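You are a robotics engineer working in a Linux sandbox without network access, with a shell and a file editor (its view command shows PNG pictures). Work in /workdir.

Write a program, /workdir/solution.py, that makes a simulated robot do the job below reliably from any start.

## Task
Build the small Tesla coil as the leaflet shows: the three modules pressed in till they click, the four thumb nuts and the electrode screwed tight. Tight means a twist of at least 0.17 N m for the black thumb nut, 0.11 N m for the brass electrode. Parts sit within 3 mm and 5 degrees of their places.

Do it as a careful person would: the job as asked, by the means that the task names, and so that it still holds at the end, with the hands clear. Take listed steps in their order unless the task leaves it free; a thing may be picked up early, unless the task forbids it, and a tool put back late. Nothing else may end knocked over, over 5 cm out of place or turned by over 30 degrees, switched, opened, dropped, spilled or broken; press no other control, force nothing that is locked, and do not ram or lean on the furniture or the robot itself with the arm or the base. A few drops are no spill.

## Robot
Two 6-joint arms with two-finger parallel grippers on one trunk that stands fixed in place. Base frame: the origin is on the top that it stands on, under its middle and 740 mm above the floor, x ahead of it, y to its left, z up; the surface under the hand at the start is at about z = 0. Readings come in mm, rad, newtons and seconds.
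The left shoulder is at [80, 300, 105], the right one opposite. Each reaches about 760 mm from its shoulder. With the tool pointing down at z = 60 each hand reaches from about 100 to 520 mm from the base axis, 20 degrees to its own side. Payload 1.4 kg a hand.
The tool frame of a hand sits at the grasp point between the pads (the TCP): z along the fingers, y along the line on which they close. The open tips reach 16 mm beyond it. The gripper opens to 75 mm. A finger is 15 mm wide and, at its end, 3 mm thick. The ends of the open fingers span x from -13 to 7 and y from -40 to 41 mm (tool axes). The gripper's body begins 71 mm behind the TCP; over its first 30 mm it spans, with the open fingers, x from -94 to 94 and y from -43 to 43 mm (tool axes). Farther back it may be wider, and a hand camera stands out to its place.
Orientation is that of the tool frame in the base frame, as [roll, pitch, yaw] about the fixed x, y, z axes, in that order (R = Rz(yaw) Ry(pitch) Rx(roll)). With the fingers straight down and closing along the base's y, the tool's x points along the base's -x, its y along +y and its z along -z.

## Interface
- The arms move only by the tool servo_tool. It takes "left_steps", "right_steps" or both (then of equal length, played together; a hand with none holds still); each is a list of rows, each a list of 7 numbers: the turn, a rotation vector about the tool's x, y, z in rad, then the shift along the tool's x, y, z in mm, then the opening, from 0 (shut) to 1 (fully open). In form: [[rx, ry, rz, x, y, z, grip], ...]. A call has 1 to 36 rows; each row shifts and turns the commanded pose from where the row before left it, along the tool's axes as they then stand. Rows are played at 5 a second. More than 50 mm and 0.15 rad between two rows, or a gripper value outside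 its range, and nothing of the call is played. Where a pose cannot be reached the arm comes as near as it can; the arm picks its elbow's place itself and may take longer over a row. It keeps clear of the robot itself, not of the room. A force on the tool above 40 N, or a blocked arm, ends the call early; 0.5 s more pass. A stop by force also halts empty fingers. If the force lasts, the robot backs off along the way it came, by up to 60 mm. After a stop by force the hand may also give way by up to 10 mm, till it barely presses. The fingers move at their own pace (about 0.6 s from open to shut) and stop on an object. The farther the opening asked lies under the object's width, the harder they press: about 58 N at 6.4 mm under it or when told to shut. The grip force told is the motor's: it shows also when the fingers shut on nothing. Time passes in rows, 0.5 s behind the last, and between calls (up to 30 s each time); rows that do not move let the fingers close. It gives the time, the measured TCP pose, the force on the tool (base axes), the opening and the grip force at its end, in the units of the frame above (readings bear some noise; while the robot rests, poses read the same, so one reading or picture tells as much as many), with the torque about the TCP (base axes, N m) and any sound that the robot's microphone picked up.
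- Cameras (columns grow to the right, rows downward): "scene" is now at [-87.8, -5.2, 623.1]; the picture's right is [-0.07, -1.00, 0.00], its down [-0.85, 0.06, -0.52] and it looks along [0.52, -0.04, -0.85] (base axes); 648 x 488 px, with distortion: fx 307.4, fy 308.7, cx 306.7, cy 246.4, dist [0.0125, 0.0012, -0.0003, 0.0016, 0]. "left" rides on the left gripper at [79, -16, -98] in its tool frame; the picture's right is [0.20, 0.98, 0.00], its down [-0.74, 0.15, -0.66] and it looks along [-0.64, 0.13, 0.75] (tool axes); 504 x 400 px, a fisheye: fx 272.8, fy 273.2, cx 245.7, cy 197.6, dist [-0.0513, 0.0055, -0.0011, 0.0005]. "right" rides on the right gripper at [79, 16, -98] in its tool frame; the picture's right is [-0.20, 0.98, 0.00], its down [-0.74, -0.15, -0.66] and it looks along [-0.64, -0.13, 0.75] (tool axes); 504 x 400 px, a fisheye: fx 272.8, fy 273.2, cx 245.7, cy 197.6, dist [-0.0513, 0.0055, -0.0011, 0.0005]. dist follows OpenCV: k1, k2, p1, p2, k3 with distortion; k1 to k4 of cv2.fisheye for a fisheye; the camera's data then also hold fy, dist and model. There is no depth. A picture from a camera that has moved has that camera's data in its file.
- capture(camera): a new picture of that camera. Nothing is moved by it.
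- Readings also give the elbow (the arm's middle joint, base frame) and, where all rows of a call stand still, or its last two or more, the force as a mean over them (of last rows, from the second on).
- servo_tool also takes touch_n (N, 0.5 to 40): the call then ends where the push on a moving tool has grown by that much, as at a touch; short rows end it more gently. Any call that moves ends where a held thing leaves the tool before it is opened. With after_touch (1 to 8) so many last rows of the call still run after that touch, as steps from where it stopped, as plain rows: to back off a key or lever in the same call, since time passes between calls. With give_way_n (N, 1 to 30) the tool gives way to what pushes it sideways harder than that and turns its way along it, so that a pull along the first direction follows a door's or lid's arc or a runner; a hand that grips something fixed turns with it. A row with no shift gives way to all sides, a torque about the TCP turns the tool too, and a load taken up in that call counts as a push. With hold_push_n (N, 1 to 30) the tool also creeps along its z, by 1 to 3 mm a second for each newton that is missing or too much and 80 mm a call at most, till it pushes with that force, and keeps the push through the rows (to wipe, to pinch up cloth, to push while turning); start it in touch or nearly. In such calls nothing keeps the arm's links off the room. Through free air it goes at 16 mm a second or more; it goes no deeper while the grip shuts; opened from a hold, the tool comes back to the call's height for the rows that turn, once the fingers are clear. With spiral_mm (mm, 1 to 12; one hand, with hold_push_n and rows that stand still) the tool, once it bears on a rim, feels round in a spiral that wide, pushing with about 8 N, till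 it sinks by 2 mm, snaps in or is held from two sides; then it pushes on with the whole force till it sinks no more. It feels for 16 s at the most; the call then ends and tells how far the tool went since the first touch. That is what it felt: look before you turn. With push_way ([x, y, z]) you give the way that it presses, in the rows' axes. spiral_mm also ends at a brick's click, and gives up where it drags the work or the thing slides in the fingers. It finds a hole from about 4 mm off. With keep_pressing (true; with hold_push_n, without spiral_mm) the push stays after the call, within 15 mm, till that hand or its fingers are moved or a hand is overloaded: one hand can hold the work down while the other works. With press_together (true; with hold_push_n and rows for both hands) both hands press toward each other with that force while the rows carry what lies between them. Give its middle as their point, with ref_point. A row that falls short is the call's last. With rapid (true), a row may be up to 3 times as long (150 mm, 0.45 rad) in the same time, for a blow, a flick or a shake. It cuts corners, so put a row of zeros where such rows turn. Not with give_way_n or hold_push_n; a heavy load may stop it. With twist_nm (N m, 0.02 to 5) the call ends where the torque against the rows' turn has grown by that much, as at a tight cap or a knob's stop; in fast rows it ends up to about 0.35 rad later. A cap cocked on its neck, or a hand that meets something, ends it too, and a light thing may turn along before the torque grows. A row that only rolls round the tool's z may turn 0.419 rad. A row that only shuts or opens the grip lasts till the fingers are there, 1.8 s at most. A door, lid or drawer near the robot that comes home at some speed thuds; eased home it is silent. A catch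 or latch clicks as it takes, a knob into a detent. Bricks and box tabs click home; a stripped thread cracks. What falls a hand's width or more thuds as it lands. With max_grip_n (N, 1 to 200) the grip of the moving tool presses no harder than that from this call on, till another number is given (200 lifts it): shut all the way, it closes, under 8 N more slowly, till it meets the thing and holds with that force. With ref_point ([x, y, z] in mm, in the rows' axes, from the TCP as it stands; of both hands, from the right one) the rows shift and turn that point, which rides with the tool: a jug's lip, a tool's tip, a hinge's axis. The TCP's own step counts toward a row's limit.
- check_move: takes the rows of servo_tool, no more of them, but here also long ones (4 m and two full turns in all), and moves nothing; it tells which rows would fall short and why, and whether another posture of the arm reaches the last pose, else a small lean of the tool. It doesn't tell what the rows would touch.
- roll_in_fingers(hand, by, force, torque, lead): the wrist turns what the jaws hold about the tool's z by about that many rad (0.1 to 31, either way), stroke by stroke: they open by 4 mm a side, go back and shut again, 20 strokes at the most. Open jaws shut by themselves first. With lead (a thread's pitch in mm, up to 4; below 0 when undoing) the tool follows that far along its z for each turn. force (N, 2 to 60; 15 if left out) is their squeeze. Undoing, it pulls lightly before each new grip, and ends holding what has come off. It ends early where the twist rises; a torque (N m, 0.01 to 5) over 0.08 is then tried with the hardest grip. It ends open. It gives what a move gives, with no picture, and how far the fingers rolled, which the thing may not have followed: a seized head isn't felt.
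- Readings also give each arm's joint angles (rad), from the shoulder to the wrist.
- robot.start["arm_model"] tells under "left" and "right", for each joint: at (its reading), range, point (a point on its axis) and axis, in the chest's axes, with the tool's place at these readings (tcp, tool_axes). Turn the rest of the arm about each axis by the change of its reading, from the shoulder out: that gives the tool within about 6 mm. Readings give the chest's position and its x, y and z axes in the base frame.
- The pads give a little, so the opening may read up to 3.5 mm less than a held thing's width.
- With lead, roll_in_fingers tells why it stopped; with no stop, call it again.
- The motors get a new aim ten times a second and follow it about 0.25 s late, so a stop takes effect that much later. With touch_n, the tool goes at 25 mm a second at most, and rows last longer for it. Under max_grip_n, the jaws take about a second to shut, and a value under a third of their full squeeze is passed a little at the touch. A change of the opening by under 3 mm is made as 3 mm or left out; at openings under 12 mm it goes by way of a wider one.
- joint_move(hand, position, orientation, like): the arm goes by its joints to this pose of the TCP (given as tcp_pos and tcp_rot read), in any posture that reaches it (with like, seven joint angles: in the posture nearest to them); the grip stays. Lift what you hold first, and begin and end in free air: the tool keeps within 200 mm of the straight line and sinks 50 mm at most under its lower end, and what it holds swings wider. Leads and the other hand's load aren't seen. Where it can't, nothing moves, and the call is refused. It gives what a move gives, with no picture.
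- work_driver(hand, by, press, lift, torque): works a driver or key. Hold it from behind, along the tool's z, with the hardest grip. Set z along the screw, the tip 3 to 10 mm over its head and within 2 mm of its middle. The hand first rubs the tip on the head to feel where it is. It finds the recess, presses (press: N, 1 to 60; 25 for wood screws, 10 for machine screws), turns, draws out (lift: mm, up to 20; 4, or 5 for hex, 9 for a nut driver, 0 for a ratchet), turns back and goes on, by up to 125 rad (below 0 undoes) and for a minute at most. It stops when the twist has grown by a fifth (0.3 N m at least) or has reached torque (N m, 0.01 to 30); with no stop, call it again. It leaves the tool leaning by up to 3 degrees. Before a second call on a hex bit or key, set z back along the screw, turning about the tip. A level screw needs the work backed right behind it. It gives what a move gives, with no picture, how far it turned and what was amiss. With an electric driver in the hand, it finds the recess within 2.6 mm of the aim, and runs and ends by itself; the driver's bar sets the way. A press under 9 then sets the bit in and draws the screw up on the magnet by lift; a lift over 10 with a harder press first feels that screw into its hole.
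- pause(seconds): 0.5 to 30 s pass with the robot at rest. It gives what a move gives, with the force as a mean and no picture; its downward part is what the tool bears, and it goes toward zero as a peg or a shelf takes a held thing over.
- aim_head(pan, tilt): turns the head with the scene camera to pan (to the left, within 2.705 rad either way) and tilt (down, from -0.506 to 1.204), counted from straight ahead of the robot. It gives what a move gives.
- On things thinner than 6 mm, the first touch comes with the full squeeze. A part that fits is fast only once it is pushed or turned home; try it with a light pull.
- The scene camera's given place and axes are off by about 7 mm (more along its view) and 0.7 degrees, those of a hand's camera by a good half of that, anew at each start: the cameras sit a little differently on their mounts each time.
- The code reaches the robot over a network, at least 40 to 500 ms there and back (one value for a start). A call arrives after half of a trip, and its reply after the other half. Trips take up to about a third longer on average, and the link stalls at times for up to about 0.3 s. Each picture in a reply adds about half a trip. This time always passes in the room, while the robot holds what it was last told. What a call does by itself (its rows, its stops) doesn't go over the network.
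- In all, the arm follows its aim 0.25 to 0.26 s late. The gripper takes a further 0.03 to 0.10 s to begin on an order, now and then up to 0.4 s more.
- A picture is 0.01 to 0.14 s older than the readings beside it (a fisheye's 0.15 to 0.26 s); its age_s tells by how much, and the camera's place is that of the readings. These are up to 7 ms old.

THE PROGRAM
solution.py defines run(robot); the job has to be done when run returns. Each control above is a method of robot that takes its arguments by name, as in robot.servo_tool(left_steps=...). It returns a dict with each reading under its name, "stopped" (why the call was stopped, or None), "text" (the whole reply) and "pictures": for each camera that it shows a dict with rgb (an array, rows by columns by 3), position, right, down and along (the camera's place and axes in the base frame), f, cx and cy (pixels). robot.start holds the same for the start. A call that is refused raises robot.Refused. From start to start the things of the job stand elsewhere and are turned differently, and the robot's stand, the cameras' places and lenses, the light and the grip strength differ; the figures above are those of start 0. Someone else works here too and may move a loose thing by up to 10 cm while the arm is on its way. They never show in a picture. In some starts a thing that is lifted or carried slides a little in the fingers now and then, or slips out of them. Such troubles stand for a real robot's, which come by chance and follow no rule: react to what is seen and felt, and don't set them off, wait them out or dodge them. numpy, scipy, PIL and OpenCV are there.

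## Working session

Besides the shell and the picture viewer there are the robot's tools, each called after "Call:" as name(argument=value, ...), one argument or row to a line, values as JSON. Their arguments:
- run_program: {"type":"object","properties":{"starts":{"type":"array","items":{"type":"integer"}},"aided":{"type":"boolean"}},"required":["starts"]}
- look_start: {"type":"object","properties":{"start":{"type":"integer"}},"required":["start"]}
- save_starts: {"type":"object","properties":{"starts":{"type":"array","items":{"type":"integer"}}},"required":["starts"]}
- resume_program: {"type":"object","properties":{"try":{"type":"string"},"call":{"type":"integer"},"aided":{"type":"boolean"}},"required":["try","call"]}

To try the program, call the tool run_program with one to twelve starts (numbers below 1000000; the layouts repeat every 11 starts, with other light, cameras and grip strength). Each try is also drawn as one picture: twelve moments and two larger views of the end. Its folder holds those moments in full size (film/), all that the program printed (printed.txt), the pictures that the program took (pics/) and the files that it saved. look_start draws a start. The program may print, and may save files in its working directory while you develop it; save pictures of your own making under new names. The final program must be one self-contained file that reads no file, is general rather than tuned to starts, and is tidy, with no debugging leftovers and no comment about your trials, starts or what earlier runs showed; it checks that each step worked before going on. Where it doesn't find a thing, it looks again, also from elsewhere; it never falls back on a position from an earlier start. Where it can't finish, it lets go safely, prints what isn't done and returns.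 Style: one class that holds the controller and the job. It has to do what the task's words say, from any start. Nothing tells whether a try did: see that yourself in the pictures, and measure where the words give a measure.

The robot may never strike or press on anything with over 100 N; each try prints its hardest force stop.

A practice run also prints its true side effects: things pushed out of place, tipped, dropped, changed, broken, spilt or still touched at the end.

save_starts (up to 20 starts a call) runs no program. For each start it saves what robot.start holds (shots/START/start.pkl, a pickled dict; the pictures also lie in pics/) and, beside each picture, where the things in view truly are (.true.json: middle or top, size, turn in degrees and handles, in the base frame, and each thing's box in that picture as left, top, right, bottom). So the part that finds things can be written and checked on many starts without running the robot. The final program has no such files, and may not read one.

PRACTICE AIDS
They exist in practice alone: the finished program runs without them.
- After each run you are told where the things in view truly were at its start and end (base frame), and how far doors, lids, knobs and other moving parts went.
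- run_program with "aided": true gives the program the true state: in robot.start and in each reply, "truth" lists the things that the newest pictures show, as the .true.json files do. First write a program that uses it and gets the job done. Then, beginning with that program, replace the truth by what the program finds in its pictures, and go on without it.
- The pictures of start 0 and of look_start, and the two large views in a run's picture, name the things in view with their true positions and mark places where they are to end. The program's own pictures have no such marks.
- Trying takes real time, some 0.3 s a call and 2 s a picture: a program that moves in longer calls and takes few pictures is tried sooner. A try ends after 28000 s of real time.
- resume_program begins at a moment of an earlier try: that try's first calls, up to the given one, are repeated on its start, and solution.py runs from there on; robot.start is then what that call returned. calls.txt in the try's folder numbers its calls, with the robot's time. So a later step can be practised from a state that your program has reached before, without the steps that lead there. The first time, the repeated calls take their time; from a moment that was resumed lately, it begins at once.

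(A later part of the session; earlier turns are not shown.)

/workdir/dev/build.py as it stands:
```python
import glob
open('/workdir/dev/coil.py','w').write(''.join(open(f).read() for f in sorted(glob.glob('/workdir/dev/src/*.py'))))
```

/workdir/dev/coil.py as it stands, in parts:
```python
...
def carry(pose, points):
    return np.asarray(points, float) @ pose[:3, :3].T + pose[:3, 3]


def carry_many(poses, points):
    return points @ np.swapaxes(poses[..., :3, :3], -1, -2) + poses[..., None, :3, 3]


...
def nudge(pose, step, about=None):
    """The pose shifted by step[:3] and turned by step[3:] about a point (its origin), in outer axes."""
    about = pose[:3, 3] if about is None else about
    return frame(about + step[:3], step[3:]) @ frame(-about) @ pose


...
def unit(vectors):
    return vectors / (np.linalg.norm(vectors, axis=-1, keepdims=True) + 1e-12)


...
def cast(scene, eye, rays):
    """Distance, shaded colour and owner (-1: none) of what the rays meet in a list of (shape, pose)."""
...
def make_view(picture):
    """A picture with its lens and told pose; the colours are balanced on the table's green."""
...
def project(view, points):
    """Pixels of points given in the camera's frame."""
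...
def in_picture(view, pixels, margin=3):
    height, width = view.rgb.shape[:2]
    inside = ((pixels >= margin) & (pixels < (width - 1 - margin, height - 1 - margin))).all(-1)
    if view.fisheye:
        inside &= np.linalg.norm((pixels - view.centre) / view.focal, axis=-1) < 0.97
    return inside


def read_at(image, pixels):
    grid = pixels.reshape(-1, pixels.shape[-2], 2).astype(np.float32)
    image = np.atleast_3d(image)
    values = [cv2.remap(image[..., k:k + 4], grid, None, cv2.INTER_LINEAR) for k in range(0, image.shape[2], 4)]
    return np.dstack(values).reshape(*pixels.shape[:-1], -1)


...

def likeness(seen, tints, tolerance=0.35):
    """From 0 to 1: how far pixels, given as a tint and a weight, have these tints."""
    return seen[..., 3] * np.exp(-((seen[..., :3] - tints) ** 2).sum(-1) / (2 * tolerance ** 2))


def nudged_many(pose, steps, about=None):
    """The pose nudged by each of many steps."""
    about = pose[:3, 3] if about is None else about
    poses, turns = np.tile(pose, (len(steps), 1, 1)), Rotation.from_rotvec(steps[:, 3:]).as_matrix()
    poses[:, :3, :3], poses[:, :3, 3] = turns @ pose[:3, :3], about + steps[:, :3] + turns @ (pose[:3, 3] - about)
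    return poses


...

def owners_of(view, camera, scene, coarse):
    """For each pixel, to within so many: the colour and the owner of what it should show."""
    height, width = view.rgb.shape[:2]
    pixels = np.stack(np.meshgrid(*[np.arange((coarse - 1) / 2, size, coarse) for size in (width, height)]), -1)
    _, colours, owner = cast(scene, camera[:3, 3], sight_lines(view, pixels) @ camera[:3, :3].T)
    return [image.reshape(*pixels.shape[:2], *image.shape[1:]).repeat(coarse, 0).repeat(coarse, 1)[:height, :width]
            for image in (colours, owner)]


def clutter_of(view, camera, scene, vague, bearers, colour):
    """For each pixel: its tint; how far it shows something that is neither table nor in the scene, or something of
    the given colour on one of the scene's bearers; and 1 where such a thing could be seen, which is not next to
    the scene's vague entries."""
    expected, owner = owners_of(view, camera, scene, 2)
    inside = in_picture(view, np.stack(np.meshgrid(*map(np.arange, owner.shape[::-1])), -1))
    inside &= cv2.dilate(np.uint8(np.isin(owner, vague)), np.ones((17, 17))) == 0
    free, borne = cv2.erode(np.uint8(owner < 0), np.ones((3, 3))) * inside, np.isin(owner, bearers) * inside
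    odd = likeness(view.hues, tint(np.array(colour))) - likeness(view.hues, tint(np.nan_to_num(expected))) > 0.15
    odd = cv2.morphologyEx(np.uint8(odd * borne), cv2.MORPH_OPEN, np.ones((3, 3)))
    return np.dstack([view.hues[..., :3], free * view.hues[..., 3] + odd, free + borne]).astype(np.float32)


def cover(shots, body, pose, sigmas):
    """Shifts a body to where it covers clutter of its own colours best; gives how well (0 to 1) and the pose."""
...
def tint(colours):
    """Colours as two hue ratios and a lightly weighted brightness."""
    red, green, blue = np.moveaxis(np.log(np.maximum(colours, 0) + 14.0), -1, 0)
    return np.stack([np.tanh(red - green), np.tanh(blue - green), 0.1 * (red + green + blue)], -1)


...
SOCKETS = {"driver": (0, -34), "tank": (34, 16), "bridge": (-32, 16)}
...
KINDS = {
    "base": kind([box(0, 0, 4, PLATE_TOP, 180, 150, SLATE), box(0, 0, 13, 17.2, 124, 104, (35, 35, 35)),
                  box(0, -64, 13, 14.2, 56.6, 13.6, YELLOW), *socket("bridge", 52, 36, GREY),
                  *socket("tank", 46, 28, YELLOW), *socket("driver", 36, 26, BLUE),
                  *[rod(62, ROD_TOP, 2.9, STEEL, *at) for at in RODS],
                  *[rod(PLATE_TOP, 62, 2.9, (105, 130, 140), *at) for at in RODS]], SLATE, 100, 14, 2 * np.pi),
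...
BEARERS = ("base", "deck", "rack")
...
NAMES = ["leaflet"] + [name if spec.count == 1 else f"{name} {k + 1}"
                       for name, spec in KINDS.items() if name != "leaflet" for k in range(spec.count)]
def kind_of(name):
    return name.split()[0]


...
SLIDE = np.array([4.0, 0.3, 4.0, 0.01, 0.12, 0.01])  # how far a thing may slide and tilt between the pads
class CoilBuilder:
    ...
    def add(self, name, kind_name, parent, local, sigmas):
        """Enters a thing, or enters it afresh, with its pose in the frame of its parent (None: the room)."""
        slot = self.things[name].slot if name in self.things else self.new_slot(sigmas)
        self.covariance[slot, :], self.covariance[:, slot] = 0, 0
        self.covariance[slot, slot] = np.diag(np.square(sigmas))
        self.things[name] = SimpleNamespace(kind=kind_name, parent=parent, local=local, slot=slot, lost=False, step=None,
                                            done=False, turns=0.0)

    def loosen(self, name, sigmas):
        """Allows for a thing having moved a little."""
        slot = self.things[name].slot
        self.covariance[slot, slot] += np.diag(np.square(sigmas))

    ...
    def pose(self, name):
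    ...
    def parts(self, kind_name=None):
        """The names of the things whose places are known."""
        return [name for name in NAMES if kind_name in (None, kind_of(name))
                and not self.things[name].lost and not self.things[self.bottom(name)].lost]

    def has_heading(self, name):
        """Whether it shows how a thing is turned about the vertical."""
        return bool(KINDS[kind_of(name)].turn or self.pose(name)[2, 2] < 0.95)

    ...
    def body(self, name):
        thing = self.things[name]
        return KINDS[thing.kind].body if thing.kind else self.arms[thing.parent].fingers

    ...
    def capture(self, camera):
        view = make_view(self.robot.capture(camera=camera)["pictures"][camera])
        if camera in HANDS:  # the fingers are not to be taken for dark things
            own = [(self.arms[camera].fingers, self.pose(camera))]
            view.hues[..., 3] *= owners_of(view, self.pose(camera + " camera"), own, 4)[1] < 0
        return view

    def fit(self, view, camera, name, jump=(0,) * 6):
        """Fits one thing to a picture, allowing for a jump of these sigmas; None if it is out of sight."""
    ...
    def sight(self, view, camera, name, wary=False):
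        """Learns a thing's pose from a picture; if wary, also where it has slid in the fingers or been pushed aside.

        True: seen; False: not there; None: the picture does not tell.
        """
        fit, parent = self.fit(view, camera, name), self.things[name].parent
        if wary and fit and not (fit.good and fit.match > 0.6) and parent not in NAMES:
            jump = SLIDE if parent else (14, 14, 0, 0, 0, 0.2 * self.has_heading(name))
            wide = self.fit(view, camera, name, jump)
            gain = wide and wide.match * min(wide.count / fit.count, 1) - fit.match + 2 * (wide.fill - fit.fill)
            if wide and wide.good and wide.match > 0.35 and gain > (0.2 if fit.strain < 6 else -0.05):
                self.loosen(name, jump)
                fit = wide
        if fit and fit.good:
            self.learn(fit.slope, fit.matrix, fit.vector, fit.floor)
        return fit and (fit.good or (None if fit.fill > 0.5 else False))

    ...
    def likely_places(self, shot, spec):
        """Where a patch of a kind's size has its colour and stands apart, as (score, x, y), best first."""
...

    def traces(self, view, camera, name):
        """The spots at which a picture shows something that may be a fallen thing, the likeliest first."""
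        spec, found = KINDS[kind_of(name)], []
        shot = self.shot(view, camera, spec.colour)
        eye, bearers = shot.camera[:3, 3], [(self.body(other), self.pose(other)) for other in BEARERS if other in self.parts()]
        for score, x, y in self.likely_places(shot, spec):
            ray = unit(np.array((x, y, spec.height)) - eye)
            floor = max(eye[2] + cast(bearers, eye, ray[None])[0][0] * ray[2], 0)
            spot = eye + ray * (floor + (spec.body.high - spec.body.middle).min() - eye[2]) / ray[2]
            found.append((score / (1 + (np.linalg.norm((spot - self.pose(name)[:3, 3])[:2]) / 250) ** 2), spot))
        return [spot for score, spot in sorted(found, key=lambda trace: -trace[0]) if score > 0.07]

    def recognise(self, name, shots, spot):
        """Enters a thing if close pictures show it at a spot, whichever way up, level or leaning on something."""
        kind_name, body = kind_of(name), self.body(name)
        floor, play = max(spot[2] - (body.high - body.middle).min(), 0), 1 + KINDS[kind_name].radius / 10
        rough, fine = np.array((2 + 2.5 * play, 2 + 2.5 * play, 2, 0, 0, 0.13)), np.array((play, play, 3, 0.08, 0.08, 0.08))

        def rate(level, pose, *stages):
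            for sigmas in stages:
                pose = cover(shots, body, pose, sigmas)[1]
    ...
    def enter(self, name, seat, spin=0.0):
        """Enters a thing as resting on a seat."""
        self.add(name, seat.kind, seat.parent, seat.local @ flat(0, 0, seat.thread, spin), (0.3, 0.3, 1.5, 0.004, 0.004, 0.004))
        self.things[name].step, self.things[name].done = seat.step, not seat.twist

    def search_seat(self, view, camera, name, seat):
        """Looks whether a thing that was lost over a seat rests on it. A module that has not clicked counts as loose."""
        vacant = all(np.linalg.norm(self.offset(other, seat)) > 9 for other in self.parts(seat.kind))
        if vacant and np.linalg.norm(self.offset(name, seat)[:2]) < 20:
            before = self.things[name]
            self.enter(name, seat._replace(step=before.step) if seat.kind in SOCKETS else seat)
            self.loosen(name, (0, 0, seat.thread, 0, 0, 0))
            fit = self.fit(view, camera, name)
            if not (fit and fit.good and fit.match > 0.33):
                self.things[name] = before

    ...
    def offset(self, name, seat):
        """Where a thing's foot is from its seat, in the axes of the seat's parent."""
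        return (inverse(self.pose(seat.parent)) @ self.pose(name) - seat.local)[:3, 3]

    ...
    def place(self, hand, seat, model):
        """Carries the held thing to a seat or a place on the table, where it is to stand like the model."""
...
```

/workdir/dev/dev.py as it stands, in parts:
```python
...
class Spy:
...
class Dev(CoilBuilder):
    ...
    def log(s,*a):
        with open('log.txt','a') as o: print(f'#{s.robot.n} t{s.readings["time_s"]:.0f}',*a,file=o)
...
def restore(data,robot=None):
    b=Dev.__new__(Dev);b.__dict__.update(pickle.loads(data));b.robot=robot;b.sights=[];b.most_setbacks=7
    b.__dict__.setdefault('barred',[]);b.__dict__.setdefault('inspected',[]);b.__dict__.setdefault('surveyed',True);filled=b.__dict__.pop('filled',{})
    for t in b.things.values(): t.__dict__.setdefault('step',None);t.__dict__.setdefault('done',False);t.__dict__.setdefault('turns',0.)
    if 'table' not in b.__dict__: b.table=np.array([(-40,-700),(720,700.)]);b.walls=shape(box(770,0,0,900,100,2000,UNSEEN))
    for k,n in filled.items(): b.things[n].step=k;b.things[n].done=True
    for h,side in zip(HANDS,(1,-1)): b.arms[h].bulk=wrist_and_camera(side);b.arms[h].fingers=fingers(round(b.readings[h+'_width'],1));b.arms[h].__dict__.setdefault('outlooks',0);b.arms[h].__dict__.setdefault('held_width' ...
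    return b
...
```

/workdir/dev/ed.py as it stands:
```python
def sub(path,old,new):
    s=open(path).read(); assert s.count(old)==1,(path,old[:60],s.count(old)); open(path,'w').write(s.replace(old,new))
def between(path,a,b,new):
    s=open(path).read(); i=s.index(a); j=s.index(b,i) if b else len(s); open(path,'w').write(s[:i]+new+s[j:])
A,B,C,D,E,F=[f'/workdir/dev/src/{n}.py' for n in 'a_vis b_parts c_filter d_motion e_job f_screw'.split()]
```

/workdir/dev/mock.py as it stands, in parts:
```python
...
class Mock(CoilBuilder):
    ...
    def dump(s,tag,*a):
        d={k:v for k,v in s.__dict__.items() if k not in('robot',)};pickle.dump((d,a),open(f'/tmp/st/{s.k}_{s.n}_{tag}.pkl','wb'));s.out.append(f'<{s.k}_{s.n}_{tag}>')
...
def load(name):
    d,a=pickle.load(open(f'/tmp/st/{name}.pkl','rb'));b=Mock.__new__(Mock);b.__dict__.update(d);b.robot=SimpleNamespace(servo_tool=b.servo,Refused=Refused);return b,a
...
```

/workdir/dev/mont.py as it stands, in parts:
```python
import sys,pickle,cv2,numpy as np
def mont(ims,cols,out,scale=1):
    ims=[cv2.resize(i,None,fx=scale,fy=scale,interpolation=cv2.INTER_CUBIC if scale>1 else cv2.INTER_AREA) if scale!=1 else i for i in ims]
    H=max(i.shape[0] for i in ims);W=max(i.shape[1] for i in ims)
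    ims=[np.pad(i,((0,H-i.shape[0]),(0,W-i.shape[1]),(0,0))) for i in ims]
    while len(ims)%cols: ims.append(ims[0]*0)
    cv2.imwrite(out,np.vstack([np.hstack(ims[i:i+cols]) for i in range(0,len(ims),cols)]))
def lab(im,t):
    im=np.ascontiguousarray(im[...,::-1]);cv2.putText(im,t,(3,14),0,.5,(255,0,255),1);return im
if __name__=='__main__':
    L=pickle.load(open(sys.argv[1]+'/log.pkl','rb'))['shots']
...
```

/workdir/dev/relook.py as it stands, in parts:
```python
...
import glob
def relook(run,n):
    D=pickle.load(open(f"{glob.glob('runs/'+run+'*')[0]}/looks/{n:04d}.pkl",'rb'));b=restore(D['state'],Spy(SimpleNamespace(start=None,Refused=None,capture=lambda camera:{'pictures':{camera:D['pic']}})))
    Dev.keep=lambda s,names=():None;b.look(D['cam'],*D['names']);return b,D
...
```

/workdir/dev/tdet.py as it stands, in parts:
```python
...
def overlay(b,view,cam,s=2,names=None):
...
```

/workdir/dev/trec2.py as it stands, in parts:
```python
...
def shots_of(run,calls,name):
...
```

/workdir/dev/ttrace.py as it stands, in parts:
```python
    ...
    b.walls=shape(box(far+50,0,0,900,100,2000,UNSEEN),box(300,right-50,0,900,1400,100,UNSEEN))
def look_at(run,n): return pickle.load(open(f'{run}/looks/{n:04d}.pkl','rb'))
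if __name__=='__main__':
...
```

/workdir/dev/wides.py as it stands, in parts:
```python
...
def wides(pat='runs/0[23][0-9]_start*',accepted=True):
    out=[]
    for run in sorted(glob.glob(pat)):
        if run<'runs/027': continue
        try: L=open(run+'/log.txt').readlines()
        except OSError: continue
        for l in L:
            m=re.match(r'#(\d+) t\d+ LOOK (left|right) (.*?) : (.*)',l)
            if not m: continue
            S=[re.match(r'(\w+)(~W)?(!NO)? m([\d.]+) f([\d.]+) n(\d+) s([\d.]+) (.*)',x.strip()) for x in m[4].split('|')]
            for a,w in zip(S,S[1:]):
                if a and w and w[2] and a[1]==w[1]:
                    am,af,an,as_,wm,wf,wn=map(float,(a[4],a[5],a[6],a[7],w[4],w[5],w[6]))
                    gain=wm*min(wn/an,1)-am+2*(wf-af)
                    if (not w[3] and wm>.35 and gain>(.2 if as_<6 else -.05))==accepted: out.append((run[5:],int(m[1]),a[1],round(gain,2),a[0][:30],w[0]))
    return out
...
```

```bash
cd /workdir; cat > /tmp/e1.py <<'EOF'
import sys; sys.path.insert(0,'/workdir/dev')
from ed import *
sub(A,'''def owners_of(''','''def preference(view, camera, scene, index, steps):
    """From -1 to 1: how much more the picture's colours speak for the second of two steps of scene[index].

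    Only those pixels count that show it after one step and what lies behind it after the other.
    """
    (body, origin), eye = scene[index], camera[:3, 3]
    poses, points = nudged_many(origin, np.array(steps)), np.random.default_rng(0).uniform(body.low - 3, body.high + 3, (700, 3))
    rays = unit(carry_many(poses, points).reshape(-1, 3) - eye)
    pixels = project(view, rays @ camera[:3, :3])
    casts = [cast([*scene[:index], (body, pose), *scene[index + 1:]], eye, rays) for pose in poses]
    first, second = (likeness(read_at(view.hues, pixels), tint(colours), weight=1) for _, colours, _ in casts)
    differ = ((casts[0][2] == index) != (casts[1][2] == index)) & in_picture(view, pixels)
    return np.nansum((second - first)[differ]) / (differ.sum() + 20)


def owners_of(''')
between(A,'def likeness(','def nudged_many','''def likeness(seen, tints, tolerance=0.35, weight=None):
    """From 0 to 1: how far pixels, given as a tint and a weight, have these tints."""
    return (weight or seen[..., 3]) * np.exp(-((seen[..., :3] - tints) ** 2).sum(-1) / (2 * tolerance ** 2))


''')
EOF
python3 /tmp/e1.py; python3 dev/build.py; cat > dev/tslide.py <<'EOF'
"""Held looks, as they were and with a made-up slide: what the narrow and the wide fit say."""
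from relook import *
import re
def held_looks():
    for run in sorted(glob.glob('runs/03[02]_start*')):
        for l in open(run+'/log.txt'):
            m=re.match(r'#(\d+) t\d+ LOOK (left|right) (base|deck|secondary) (\w+(?: \d)?) : ',l)
            if m: yield run,int(m[1]),m[2],m[3],m[4]
rng=np.random.default_rng(int(sys.argv[1]));out=[]
for i,(run,n,cam,par,name) in enumerate(held_looks()):
    if i%2!=int(sys.argv[1]) or run.endswith('26') and n>30: continue
    D=pickle.load(open(f'{run}/looks/{n:04d}.pkl','rb'))
    for slide in (0,1) if i%3==0 else (0,):
        b=restore(D['state'],Spy(SimpleNamespace(start=None,Refused=None,capture=lambda camera:{'pictures':{camera:D['pic']}})))
        v=b.capture(cam);b.sight(v,cam,par);true=b.pose(name);t=b.things[name]
        if slide:
            d=unit(rng.normal(size=2))*rng.uniform(2,7);t.local=nudge(t.local,np.array((d[0],0,d[1],0,rng.normal()*.1,0)),np.array((0,0,8.)))
        a=b.fit(v,cam,name);w=a and b.fit(v,cam,name,SLIDE)
        if not w: continue
        scene,names=b.scene(cam);P=preference(v,b.pose(cam+' camera'),scene,names.index(name),(a.step,w.step))
        err=[np.linalg.norm(nudge(b.pose(name),x.step)[:3,3]-true[:3,3]) for x in (a,w)]
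        out.append((run[5:],n,name,slide,a.match,a.fill,a.count,a.strain,w.match,w.fill,w.count,w.strain,P,*err))
pickle.dump(out,open(f'/tmp/slide{sys.argv[1]}.pkl','wb'))
EOF
export OMP_NUM_THREADS=1 OPENBLAS_NUM_THREADS=1; time (python3 dev/tslide.py 0 & python3 dev/tslide.py 1; wait)
```

```text
real	2m5.258s
user	4m1.803s
sys	0m3.321s
```

```bash
cd /workdir; cat > /tmp/an.py <<'EOF'
import pickle,numpy as np
R=sum((pickle.load(open(f'/tmp/slide{k}.pkl','rb')) for k in (0,1)),[])
def gain(r): return r[8]*min(r[10]/r[6],1)-r[4]+2*(r[9]-r[5])
def old(r): return not(r[4]>.6 and r[7]<6) and r[8]>.35 and r[11]<6 and gain(r)>(.2 if r[7]<6 else -.05)
def show(r): print(r[0],r[1],r[2],'narrow m%.2f f%.2f n%.0f s%.1f wide m%.2f f%.2f n%.0f s%.1f P%.2f err %.1f %.1f'%r[4:],'gain %.2f'%gain(r),'OLD' if old(r) else '')
N=[r for r in R if not r[3]];S=[r for r in R if r[3]]
print(len(N),len(S));print('--- no slide, wide is off')
for r in sorted(N,key=lambda r:-gain(r)):
    if r[14]>2 and (gain(r)>.05 or r[12]>.15): show(r)
print('--- slides')
for r in sorted(S,key=gain):
    if r[13]>1.8: show(r)
EOF
python3 /tmp/an.py
```

```text
372 124
--- no slide, wide is off
032_start26 30 driver narrow m0.39 f0.70 n42 s0.3 wide m0.55 f0.86 n39 s3.6 P0.05 err 0.1 10.4 gain 0.43 OLD
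032_start25 23 driver narrow m0.40 f0.58 n44 s0.4 wide m0.33 f0.79 n50 s5.2 P-0.07 err 0.4 14.9 gain 0.35 
032_start29 472 collar narrow m0.58 f0.80 n68 s0.2 wide m0.72 f0.87 n90 s1.8 P-0.17 err 0.2 3.3 gain 0.27 OLD
030_start12 24 driver narrow m0.37 f0.55 n42 s0.2 wide m0.31 f0.69 n53 s3.1 P0.04 err 0.1 10.2 gain 0.22 
030_start12 63 bridge narrow m0.44 f0.56 n468 s1.2 wide m0.22 f0.78 n527 s2.3 P-0.16 err 1.1 8.4 gain 0.21 
032_start29 469 collar narrow m0.64 f0.80 n68 s0.2 wide m0.73 f0.87 n100 s1.8 P-0.20 err 0.3 3.3 gain 0.21 
030_start12 22 driver narrow m0.43 f0.57 n42 s0.3 wide m0.23 f0.76 n43 s3.8 P-0.05 err 0.2 12.7 gain 0.20 
030_start20 540 toroid narrow m0.34 f0.86 n97 s2.8 wide m0.51 f0.88 n89 s1.6 P-0.07 err 3.1 4.6 gain 0.16 
030_start22 426 primary narrow m0.42 f0.79 n250 s3.5 wide m0.53 f0.80 n245 s1.7 P0.11 err 2.5 6.8 gain 0.12 
030_start17 63 bridge narrow m0.45 f0.60 n454 s0.8 wide m0.28 f0.74 n388 s3.7 P-0.02 err 0.6 3.6 gain 0.07 
032_start24 83 bridge narrow m0.51 f0.67 n229 s0.4 wide m0.58 f0.78 n144 s5.4 P-0.10 err 0.1 6.5 gain 0.07 
030_start22 428 primary narrow m0.42 f0.77 n249 s0.6 wide m0.50 f0.79 n234 s1.8 P0.08 err 0.3 5.0 gain 0.07 
030_start20 565 electrode narrow m0.44 f0.77 n84 s0.8 wide m0.41 f0.77 n95 s0.6 P0.15 err 1.0 2.2 gain -0.04 
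--- slides
030_start17 22 driver narrow m0.25 f0.62 n38 s0.7 wide m0.12 f0.50 n51 s1.1 P-0.04 err 6.4 9.5 gain -0.38 
030_start20 25 driver narrow m0.56 f0.76 n55 s1.2 wide m0.58 f0.74 n45 s0.9 P-0.09 err 5.2 2.6 gain -0.11 
032_start24 58 tank narrow m0.57 f0.75 n34 s0.7 wide m0.52 f0.73 n34 s0.7 P-0.09 err 2.8 2.8 gain -0.10 
032_start29 70 bridge narrow m0.66 f0.87 n275 s3.2 wide m0.58 f0.87 n274 s2.4 P-0.19 err 7.1 5.8 gain -0.09 
032_start25 44 tank narrow m0.50 f0.73 n49 s1.3 wide m0.50 f0.74 n38 s1.0 P0.04 err 3.8 2.3 gain -0.08 
030_start12 316 nut 3 narrow m0.38 f0.68 n100 s2.3 wide m0.32 f0.68 n103 s1.1 P-0.08 err 4.1 2.5 gain -0.05 
030_start20 59 tank narrow m0.53 f0.87 n59 s1.7 wide m0.63 f0.87 n44 s1.2 P-0.02 err 5.0 2.0 gain -0.05 
030_start12 43 tank narrow m0.51 f0.74 n40 s1.9 wide m0.50 f0.73 n39 s0.7 P-0.10 err 4.0 3.1 gain -0.04 
030_start20 342 nut 3 narrow m0.66 f0.82 n95 s3.0 wide m0.63 f0.81 n101 s1.4 P0.05 err 6.2 2.3 gain -0.04 
032_start29 369 nut 3 narrow m0.61 f0.81 n106 s4.3 wide m0.61 f0.79 n104 s1.6 P0.00 err 4.4 0.4 gain -0.04 
030_start12 109 insulator 2 narrow m0.61 f0.87 n96 s4.0 wide m0.59 f0.89 n89 s1.5 P0.07 err 2.6 1.7 gain -0.03 
032_start24 523 electrode narrow m0.48 f0.81 n82 s1.9 wide m0.49 f0.79 n89 s1.3 P0.33 err 2.2 0.7 gain -0.03 
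030_start17 274 nut 4 narrow m0.73 f0.78 n114 s2.2 wide m0.72 f0.78 n115 s0.9 P0.09 err 1.9 0.2 gain -0.02 
030_start17 85 insulator 4 narrow m0.51 f0.87 n84 s1.3 wide m0.48 f0.88 n96 s0.9 P-0.08 err 2.9 0.9 gain -0.02 
032_start25 299 nut 3 narrow m0.84 f0.87 n105 s2.2 wide m0.83 f0.87 n105 s1.1 P-0.02 err 4.5 2.3 gain -0.02 
030_start12 607 electrode narrow m0.51 f0.80 n84 s2.6 wide m0.51 f0.80 n85 s1.1 P0.15 err 2.9 1.5 gain -0.02 
030_start22 471 collar narrow m0.62 f0.85 n113 s2.8 wide m0.63 f0.84 n115 s1.6 P0.26 err 4.2 0.7 gain -0.02 
032_start25 404 nut 4 narrow m0.72 f0.88 n110 s1.6 wide m0.69 f0.89 n113 s0.9 P0.01 err 3.4 2.0 gain -0.01 
032_start29 23 driver narrow m0.63 f0.82 n64 s1.7 wide m0.63 f0.82 n65 s1.3 P0.19 err 3.9 1.7 gain -0.01 
030_start20 118 insulator 3 narrow m0.54 f0.89 n104 s3.9 wide m0.54 f0.88 n104 s1.5 P0.11 err 3.2 1.7 gain -0.01 
030_start17 182 deck narrow m0.65 f0.94 n506 s6.0 wide m0.65 f0.94 n501 s1.2 P0.00 err 2.8 2.8 gain -0.01 
030_start12 260 nut 2 narrow m0.65 f0.87 n112 s1.1 wide m0.65 f0.87 n110 s0.5 P-0.02 err 2.4 1.6 gain -0.00 
030_start22 491 toroid narrow m0.26 f0.90 n140 s2.7 wide m0.30 f0.88 n132 s2.9 P-0.08 err 4.2 11.0 gain -0.00 
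032_start24 142 insulator 1 narrow m0.62 f0.87 n100 s2.1 wide m0.63 f0.87 n101 s1.6 P-0.07 err 3.0 4.3 gain -0.00 
032_start25 68 bridge narrow m0.50 f0.72 n206 s3.5 wide m0.56 f0.69 n255 s2.7 P0.10 err 7.5 1.5 gain -0.00 
030_start20 140 insulator 2 narrow m0.54 f0.91 n86 s2.7 wide m0.58 f0.89 n90 s1.6 P0.14 err 4.4 1.2 gain -0.00 
032_start29 424 primary narrow m0.50 f0.80 n184 s3.7 wide m0.52 f0.79 n186 s1.2 P0.04 err 1.9 1.3 gain -0.00 
030_start22 164 insulator 4 narrow m0.73 f0.93 n93 s2.6 wide m0.75 f0.92 n99 s1.1 P0.01 err 2.2 0.6 gain -0.00 
030_start22 315 nut 1 narrow m0.57 f0.76 n109 s2.0 wide m0.60 f0.76 n104 s1.2 P0.02 err 2.4 0.3 gain -0.00 
032_start25 351 nut 1 narrow m0.49 f0.77 n108 s4.8 wide m0.50 f0.76 n107 s1.4 P-0.01 err 2.8 3.7 gain 0.00 
030_start17 513 collar narrow m0.69 f0.89 n113 s3.9 wide m0.72 f0.87 n115 s1.9 P0.41 err 4.7 0.9 gain 0.00 
030_start12 522 primary narrow m0.56 f0.88 n244 s6.8 wide m0.57 f0.88 n246 s1.9 P-0.01 err 1.9 1.8 gain 0.00 OLD
030_start17 206 nut 2 narrow m0.51 f0.71 n101 s4.7 wide m0.51 f0.71 n102 s1.4 P-0.06 err 2.1 0.7 gain 0.00 
032_start29 164 insulator 2 narrow m0.72 f0.91 n92 s3.5 wide m0.73 f0.92 n90 s0.9 P0.11 err 2.5 1.8 gain 0.01 
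030_start22 210 nut 2 narrow m0.43 f0.70 n104 s0.5 wide m0.44 f0.70 n103 s0.9 P-0.03 err 3.9 1.2 gain 0.01 
032_start24 262 nut 2 narrow m0.58 f0.69 n100 s4.4 wide m0.60 f0.68 n103 s1.6 P0.07 err 4.3 0.5 gain 0.01 
030_start12 470 nut 4 narrow m0.54 f0.84 n112 s1.9 wide m0.53 f0.85 n113 s0.9 P-0.07 err 4.5 1.8 gain 0.01 
032_start25 548 electrode narrow m0.48 f0.80 n94 s4.2 wide m0.52 f0.80 n90 s1.5 P0.21 err 2.7 0.7 gain 0.01 
032_start25 529 toroid narrow m0.17 f0.94 n144 s2.1 wide m0.20 f0.93 n139 s2.8 P0.01 err 6.6 6.2 gain 0.01 
030_start20 455 primary narrow m0.54 f0.78 n238 s5.4 wide m0.54 f0.78 n235 s1.5 P0.04 err 2.3 1.7 gain 0.01 
030_start17 555 electrode narrow m0.45 f0.78 n89 s1.5 wide m0.47 f0.79 n84 s1.0 P0.10 err 5.0 2.7 gain 0.02 
032_start29 314 nut 1 narrow m0.59 f0.80 n107 s5.5 wide m0.61 f0.80 n107 s1.9 P0.12 err 1.9 0.9 gain 0.02 
030_start22 95 insulator 2 narrow m0.50 f0.91 n95 s3.0 wide m0.55 f0.89 n103 s1.3 P0.12 err 3.2 0.8 gain 0.02 
030_start22 372 nut 4 narrow m0.57 f0.81 n103 s2.5 wide m0.58 f0.82 n108 s1.6 P0.26 err 4.3 0.4 gain 0.03 
032_start25 136 insulator 2 narrow m0.67 f0.85 n102 s1.4 wide m0.67 f0.86 n103 s1.0 P0.09 err 5.2 2.9 gain 0.03 
030_start17 350 nut 1 narrow m0.68 f0.85 n111 s2.0 wide m0.67 f0.87 n116 s1.0 P0.11 err 2.3 1.5 gain 0.03 
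030_start12 567 collar narrow m0.75 f0.85 n113 s2.6 wide m0.76 f0.86 n113 s1.3 P0.15 err 3.3 0.8 gain 0.03 
032_start29 138 insulator 1 narrow m0.53 f0.90 n86 s1.6 wide m0.59 f0.89 n90 s1.3 P0.04 err 2.3 1.8 gain 0.03 
030_start20 517 collar narrow m0.69 f0.84 n96 s5.1 wide m0.72 f0.84 n107 s1.6 P0.15 err 3.0 2.1 gain 0.04 
030_start22 263 nut 3 narrow m0.58 f0.73 n107 s3.1 wide m0.61 f0.74 n105 s1.4 P0.05 err 4.7 1.5 gain 0.04 
032_start29 46 tank narrow m0.38 f0.78 n57 s0.8 wide m0.45 f0.84 n40 s1.1 P0.16 err 6.7 3.8 gain 0.04 
032_start29 513 electrode narrow m0.42 f0.78 n81 s1.6 wide m0.52 f0.75 n82 s1.5 P0.23 err 6.8 2.0 gain 0.05 
030_start20 540 toroid narrow m0.44 f0.87 n97 s1.8 wide m0.50 f0.88 n90 s1.2 P0.09 err 5.2 5.0 gain 0.05 
032_start24 317 nut 1 narrow m0.46 f0.65 n103 s4.8 wide m0.43 f0.70 n104 s1.6 P0.26 err 3.8 0.5 gain 0.06 
030_start12 587 toroid narrow m0.26 f0.85 n139 s2.7 wide m0.32 f0.85 n140 s1.5 P-0.03 err 4.3 2.1 gain 0.06 
030_start20 184 insulator 4 narrow m0.63 f0.91 n102 s3.2 wide m0.75 f0.90 n96 s1.3 P0.01 err 3.8 1.9 gain 0.06 
030_start20 232 nut 1 narrow m0.38 f0.91 n97 s5.7 wide m0.47 f0.89 n100 s2.1 P0.12 err 2.9 1.2 gain 0.07 
030_start17 157 insulator 1 narrow m0.43 f0.83 n89 s1.4 wide m0.53 f0.81 n92 s1.8 P0.02 err 7.0 0.4 gain 0.07 
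030_start20 162 insulator 1 narrow m0.52 f0.89 n90 s3.0 wide m0.63 f0.87 n94 s1.2 P0.32 err 3.4 1.5 gain 0.07 
032_start24 121 insulator 4 narrow m0.32 f0.87 n88 s2.6 wide m0.37 f0.88 n87 s1.2 P0.01 err 2.0 1.2 gain 0.08 
030_start22 44 tank narrow m0.42 f0.89 n36 s1.8 wide m0.49 f0.90 n41 s1.2 P0.25 err 3.7 0.5 gain 0.08 
032_start25 23 driver narrow m0.25 f0.66 n56 s0.7 wide m0.40 f0.63 n56 s1.5 P0.02 err 7.8 3.6 gain 0.08 
030_start20 400 nut 4 narrow m0.54 f0.86 n108 s3.3 wide m0.60 f0.87 n107 s2.0 P0.31 err 2.6 0.3 gain 0.09 
032_start25 159 insulator 1 narrow m0.50 f0.86 n87 s2.3 wide m0.60 f0.86 n96 s1.7 P0.03 err 4.8 1.3 gain 0.10 
032_start25 506 collar narrow m0.55 f0.82 n77 s2.3 wide m0.70 f0.81 n115 s1.8 P0.52 err 1.8 2.2 gain 0.11 
032_start25 113 insulator 3 narrow m0.39 f0.86 n99 s2.1 wide m0.49 f0.88 n95 s1.7 P0.07 err 7.3 2.9 gain 0.12 
030_start20 96 bridge narrow m0.57 f0.83 n223 s2.6 wide m0.76 f0.85 n188 s2.5 P0.17 err 9.2 0.3 gain 0.12 
030_start17 535 toroid narrow m0.12 f0.76 n147 s0.3 wide m0.28 f0.75 n135 s3.2 P-0.01 err 7.3 10.0 gain 0.12 
032_start29 467 collar narrow m0.57 f0.76 n73 s3.4 wide m0.61 f0.85 n64 s1.6 P0.09 err 5.4 0.2 gain 0.13 
032_start29 114 insulator 3 narrow m0.50 f0.91 n81 s1.5 wide m0.63 f0.91 n81 s1.5 P0.09 err 4.4 0.5 gain 0.13 
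030_start17 109 insulator 3 narrow m0.44 f0.72 n94 s1.9 wide m0.55 f0.73 n103 s1.9 P0.07 err 5.0 1.7 gain 0.14 
032_start29 207 nut 4 narrow m0.55 f0.90 n106 s4.1 wide m0.74 f0.89 n100 s1.7 P0.10 err 4.5 1.0 gain 0.15 
032_start24 166 insulator 2 narrow m0.47 f0.87 n78 s2.1 wide m0.62 f0.87 n84 s1.7 P0.26 err 6.3 0.8 gain 0.15 
030_start12 544 secondary narrow m0.51 f0.86 n268 s3.3 wide m0.63 f0.88 n261 s1.9 P0.06 err 3.9 0.8 gain 0.15 
030_start12 133 insulator 3 narrow m0.46 f0.88 n93 s4.0 wide m0.58 f0.90 n93 s2.0 P0.06 err 3.5 0.8 gain 0.16 
030_start22 450 secondary narrow m0.53 f0.88 n298 s5.4 wide m0.67 f0.89 n294 s2.5 P0.09 err 3.5 0.7 gain 0.16 
030_start20 48 tank narrow m0.50 f0.87 n35 s1.0 wide m0.63 f0.89 n37 s0.9 P0.10 err 4.2 3.5 gain 0.16 
032_start26 25 driver narrow m0.39 f0.79 n55 s0.6 wide m0.32 f0.92 n52 s2.3 P-0.23 err 3.9 12.3 gain 0.17 
030_start12 157 insulator 4 narrow m0.44 f0.89 n84 s2.6 wide m0.63 f0.90 n84 s1.9 P0.36 err 6.6 1.1 gain 0.19 
030_start12 22 driver narrow m0.44 f0.56 n44 s0.7 wide m0.25 f0.76 n43 s3.7 P-0.04 err 2.2 13.1 gain 0.20 
032_start24 100 insulator 3 narrow m0.40 f0.83 n93 s2.0 wide m0.54 f0.87 n90 s1.8 P0.10 err 6.8 1.1 gain 0.20 OLD
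032_start25 89 insulator 4 narrow m0.25 f0.77 n92 s1.0 wide m0.36 f0.83 n98 s2.0 P0.01 err 13.4 7.5 gain 0.21 OLD
030_start12 85 insulator 1 narrow m0.40 f0.85 n91 s3.8 wide m0.58 f0.88 n92 s2.2 P0.11 err 4.9 1.7 gain 0.24 OLD
032_start29 447 secondary narrow m0.39 f0.83 n275 s1.9 wide m0.59 f0.87 n258 s3.2 P0.31 err 12.1 0.5 gain 0.24 OLD
030_start22 142 insulator 3 narrow m0.51 f0.86 n108 s1.4 wide m0.68 f0.92 n104 s2.4 P0.33 err 8.3 1.1 gain 0.26 OLD
030_start17 134 insulator 2 narrow m0.39 f0.82 n103 s0.8 wide m0.68 f0.84 n96 s2.8 P0.16 err 9.6 3.0 gain 0.28 OLD
032_start24 503 toroid narrow m0.18 f0.82 n123 s1.8 wide m0.47 f0.85 n110 s2.6 P0.12 err 5.5 3.2 gain 0.31 OLD
032_start29 493 toroid narrow m0.17 f0.87 n106 s3.1 wide m0.44 f0.90 n111 s2.1 P0.15 err 2.1 0.7 gain 0.33 OLD
032_start24 463 secondary narrow m0.39 f0.80 n294 s3.7 wide m0.69 f0.88 n266 s3.3 P0.06 err 11.4 0.5 gain 0.39 OLD
030_start22 426 primary narrow m0.13 f0.61 n226 s2.2 wide m0.53 f0.80 n243 s2.5 P0.43 err 2.0 6.8 gain 0.78 OLD
```

```bash
cd /workdir; cat > /tmp/an2.py <<'EOF'
import pickle,numpy as np
R=sum((pickle.load(open(f'/tmp/slide{k}.pkl','rb')) for k in (0,1)),[])
def show(r): print(r[0],r[1],r[2],'narrow m%.2f f%.2f n%.0f s%.1f wide m%.2f f%.2f n%.0f s%.1f P%.2f err %.1f %.1f'%r[4:],'gain %.2f'%gain(r))
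N=[r for r in R if not r[3]];S=[r for r in R if r[3]]
for c,T,skip in ((.01,.12,(.6,6)),(.01,.15,(.6,2.5)),(.01,.2,(.6,2.5)),(.015,.15,(.6,2.5))):
    def gain(r): return r[8]*min(r[10]/r[6],1)-r[4]+r[12]-c*(r[11]**2-r[7]**2)
    def acc(r): return not(r[4]>skip[0] and r[7]<skip[1]) and r[8]>.35 and r[11]<6 and gain(r)>T
    e=np.array([r[14] if acc(r) else r[13] for r in S])
    print(c,T,skip,'false',sum(acc(r) and r[14]>1.5 for r in N),'of',sum(map(acc,N)),'slides: mean err %.2f, >3: %d, >5: %d'%(e.mean(),(e>3).sum(),(e>5).sum()))
    for r in N:
        if acc(r) and r[14]>1.5: show(r)
e=np.array([r[13] for r in S]);print('never: %.2f'%e.mean(),(e>3).sum(),(e>5).sum())
EOF
python3 /tmp/an2.py
```

```text
0.01 0.12 (0.6, 6) false 2 of 6 slides: mean err 2.30, >3: 35, >5: 11
030_start20 63 tank narrow m0.55 f0.88 n42 s0.5 wide m0.59 f0.87 n42 s0.7 P0.11 err 0.2 1.8 gain 0.14
030_start22 426 primary narrow m0.42 f0.79 n250 s3.5 wide m0.53 f0.80 n245 s1.7 P0.11 err 2.5 6.8 gain 0.31
0.01 0.15 (0.6, 2.5) false 1 of 4 slides: mean err 2.25, >3: 32, >5: 14
030_start22 426 primary narrow m0.42 f0.79 n250 s3.5 wide m0.53 f0.80 n245 s1.7 P0.11 err 2.5 6.8 gain 0.31
0.01 0.2 (0.6, 2.5) false 1 of 2 slides: mean err 2.41, >3: 37, >5: 15
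030_start22 426 primary narrow m0.42 f0.79 n250 s3.5 wide m0.53 f0.80 n245 s1.7 P0.11 err 2.5 6.8 gain 0.31
0.015 0.15 (0.6, 2.5) false 1 of 4 slides: mean err 2.18, >3: 30, >5: 13
030_start22 426 primary narrow m0.42 f0.79 n250 s3.5 wide m0.53 f0.80 n245 s1.7 P0.11 err 2.5 6.8 gain 0.36
never: 3.50 61 25
```

```bash
cd /workdir; cat > /tmp/e1.py <<'EOF'
import sys; sys.path.insert(0,'/workdir/dev')
from ed import *
between(C,'        if wary and fit and not','        if fit and fit.good:','''        if wary and fit and (fit.match < 0.6 or fit.strain > 2.5) and parent not in NAMES:
            jump = SLIDE if parent else (14, 14, 0, 0, 0, 0.2 * self.has_heading(name))
            wide, (scene, names) = self.fit(view, camera, name, jump), self.scene(camera)
            if wide and wide.good and wide.match > 0.35:
                gain = wide.match * min(wide.count / fit.count, 1) - fit.match
                gain += preference(view, self.pose(camera + " camera"), scene, names.index(name), (fit.step, wide.step))
                if gain + (0.015 if parent else 0.005) * (fit.strain ** 2 - wide.strain ** 2) > 0.15:
                    self.loosen(name, jump)
                    fit = wide
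''')
between(A,'    free, borne = cv2.erode','    return np.dstack([view.hues','''    own, expected = tint(np.array(colour)), tint(np.nan_to_num(expected))
    free = cv2.erode(np.uint8(owner < 0), np.ones((3, 3))) * inside
    borne = np.isin(owner, bearers) * inside * (likeness(expected, own, weight=1) < 0.85)
    odd = likeness(view.hues, own) - likeness(view.hues, expected) > 0.15
    odd = cv2.morphologyEx(np.uint8(odd * borne), cv2.MORPH_OPEN, np.ones((3, 3)))
''')
between(C,'    def traces(','    def recognise','''    def traces(self, view, camera, name):
        """The spots at which a fallen thing may lie, the likeliest first: those of a picture and that under its last place."""
        spec, found = KINDS[kind_of(name)], []
        shot, last = self.shot(view, camera, spec.colour), carry(self.pose(name), spec.body.middle)
        bearers = [(self.body(other), self.pose(other)) for other in BEARERS if other in self.parts()]
        sights = [(score, shot.camera[:3, 3], (x, y, spec.height)) for score, x, y in self.likely_places(shot, spec)]
        for score, eye, through in sights + [(0.1, last + (0, 0, 20), last)]:
            ray = unit(through - eye)
            floor = max(eye[2] + cast(bearers, eye, ray[None])[0][0] * ray[2], 0)
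            spot = eye + ray * (floor + (spec.body.high - spec.body.middle).min() - eye[2]) / ray[2]
            found.append((score / (1 + (np.linalg.norm((spot - last)[:2]) / 250) ** 2), spot))
        return [spot for score, spot in sorted(found, key=lambda trace: -trace[0]) if score > 0.07]

''')
between(E,'    def search_seat(','            self.loosen(name, (0, 0, seat.thread','''    def search_seat(self, view, camera, name, seat):
        """Looks whether a thing that was lost over a seat rests on it. A module that has not clicked counts as fallen."""
        before = self.things[name]
        vacant = all(np.linalg.norm(self.offset(other, seat)) > 9 for other in self.parts(seat.kind))
        if vacant and np.linalg.norm(self.offset(name, seat)[:2]) < 20 and (before.done or seat.kind not in SOCKETS):
            self.enter(name, seat)
''')
EOF
python3 /tmp/e1.py; python3 dev/build.py; cat > /tmp/t.py <<'EOF'
import sys; sys.path.insert(0,'/workdir/dev')
from trec2 import *
import coil
run='/workdir/runs/032_start26'
D=look_at(run,49);b=restore(D['state']);S=b.traces(make_view(D['pic']),'scene','driver');print(b.pose('driver')[:3,3],S)
ims=[]
for calls in ((52,56),(52,),(63,68)):
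    b,shots,T=shots_of(run,calls,'driver');t0=time.time()
    spot=S[0]+b.pose('base')[:3,3]-restore(D['state']).pose('base')[:3,3]
    got=[];oc=coil.cover
    coil.cover=lambda *a:(got.append(oc(*a)),got[-1])[1]
    b.recognise('driver',shots,spot);p=b.pose('driver');coil.cover=oc
    print(calls,'lost' if b.things['driver'].lost else 'found',f(carry(p,b.body('driver').middle)),'tilt',np.degrees(np.arccos(p[2,2])),'cover',got[-1][0],f'{time.time()-t0:.0f}s')
    b.things['driver'].lost=False;ims.append(overlay(b,shots[-1].view,'right',2.4)[150:650,400:850])
cv2.imwrite('/workdir/v/a.png',np.hstack(ims))
EOF
python3 /tmp/t.py
```

```text
[ 248.6 -170.4   35.1] [array([ 265.9, -172.4,   27.2]), array([ 248.5, -170.1,   31. ]), array([ 265.9, -152.8,   27.2])]
(52, 56) lost [248.7 -165.7 32.6] tilt 0.011863066800063781 cover 0.22846909222167217 18s
(52,) lost [248.2 -166.7 32.6] tilt 0.011222924127158617 cover 0.3007693397007237 12s
(63, 68) lost [249.2 -165.8 34.8] tilt 0.21530816519807897 cover 0.13815033743133967 21s
```

View /workdir/v/a.png

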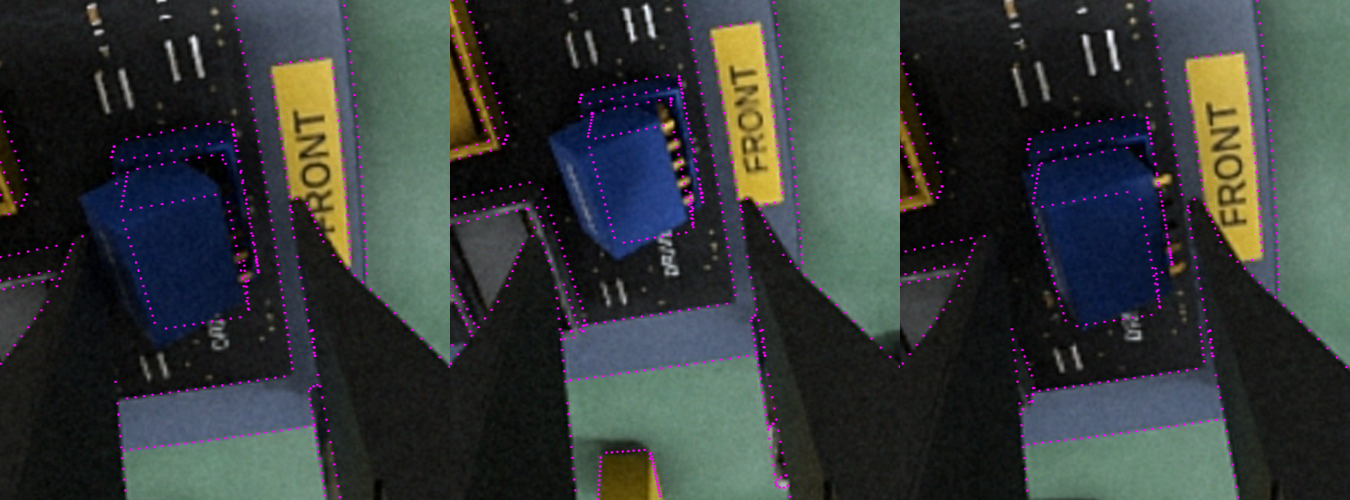

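```bash
cd /workdir; cat > /tmp/t.py <<'EOF'
import sys; sys.path.insert(0,'/workdir/dev')
from trec2 import *
import coil
run='/workdir/runs/032_start26'
D=look_at(run,49);b=restore(D['state']);S=b.traces(make_view(D['pic']),'scene','driver')
ims=[]
for calls in ((52,56),(63,68)):
    b,shots,T=shots_of(run,calls,'driver');t0=time.time()
    spot=S[int(sys.argv[1])]+b.pose('base')[:3,3]-restore(D['state']).pose('base')[:3,3]
    got=[]
    def spy(h,**k):
        if isinstance(h,list) and h and hasattr(h[0],'worth'): got[:]=h
        return max(h,**k)
    coil.max=lambda *a,**k: spy(*a,**k) if len(a)==1 and 'key' in k else max(*a,**k)
    b.recognise('driver',shots,spot);body=b.body('driver');H=sorted(got,key=lambda h:-h.worth);print('lost' if b.things['driver'].lost else 'FOUND')
    for h in H[:4]: print(f'w{h.worth:.0f} m{h.match:.2f}',f(h.pose[2,:3],2),f(carry(h.pose,body.middle)),'cover %.2f'%cover(shots,body,h.pose,np.zeros(6))[0])
    b.add('driver','driver',None,H[0].pose,np.zeros(6))
    c=shots[-1].clutter;m=cv2.resize(np.uint8(np.dstack([c[...,3],c[...,3],c[...,4]]).clip(0,1)*255),None,fx=2.4,fy=2.4)
    ims+=[overlay(b,shots[-1].view,'right',2.4)[150:650,430:800],m[150:650,430:800]]
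cv2.imwrite('/workdir/v/a.png',np.hstack(ims))
EOF
python3 /tmp/t.py 1
```

```text
lost
w40 m0.30 [-0.12 0.14 -0.98] [251.4 -157.7 30.0] cover 0.22
w39 m0.33 [0.15 0.99 -0.06] [254.0 -163.3 34.1] cover 0.37
w38 m0.31 [-0.05 -0.05 -1.00] [250.1 -153.2 24.6] cover 0.22
w35 m0.26 [-0.44 0.00 -0.90] [252.0 -156.6 29.9] cover 0.23
lost
w46 m0.39 [0.47 0.87 -0.14] [249.5 -158.9 29.5] cover 0.20
w45 m0.38 [-0.12 0.98 -0.14] [250.2 -159.4 27.0] cover 0.16
w44 m0.43 [-0.83 0.52 -0.21] [250.3 -159.5 27.6] cover 0.15
w39 m0.40 [-0.15 0.88 -0.45] [250.1 -157.3 23.9] cover 0.16
```

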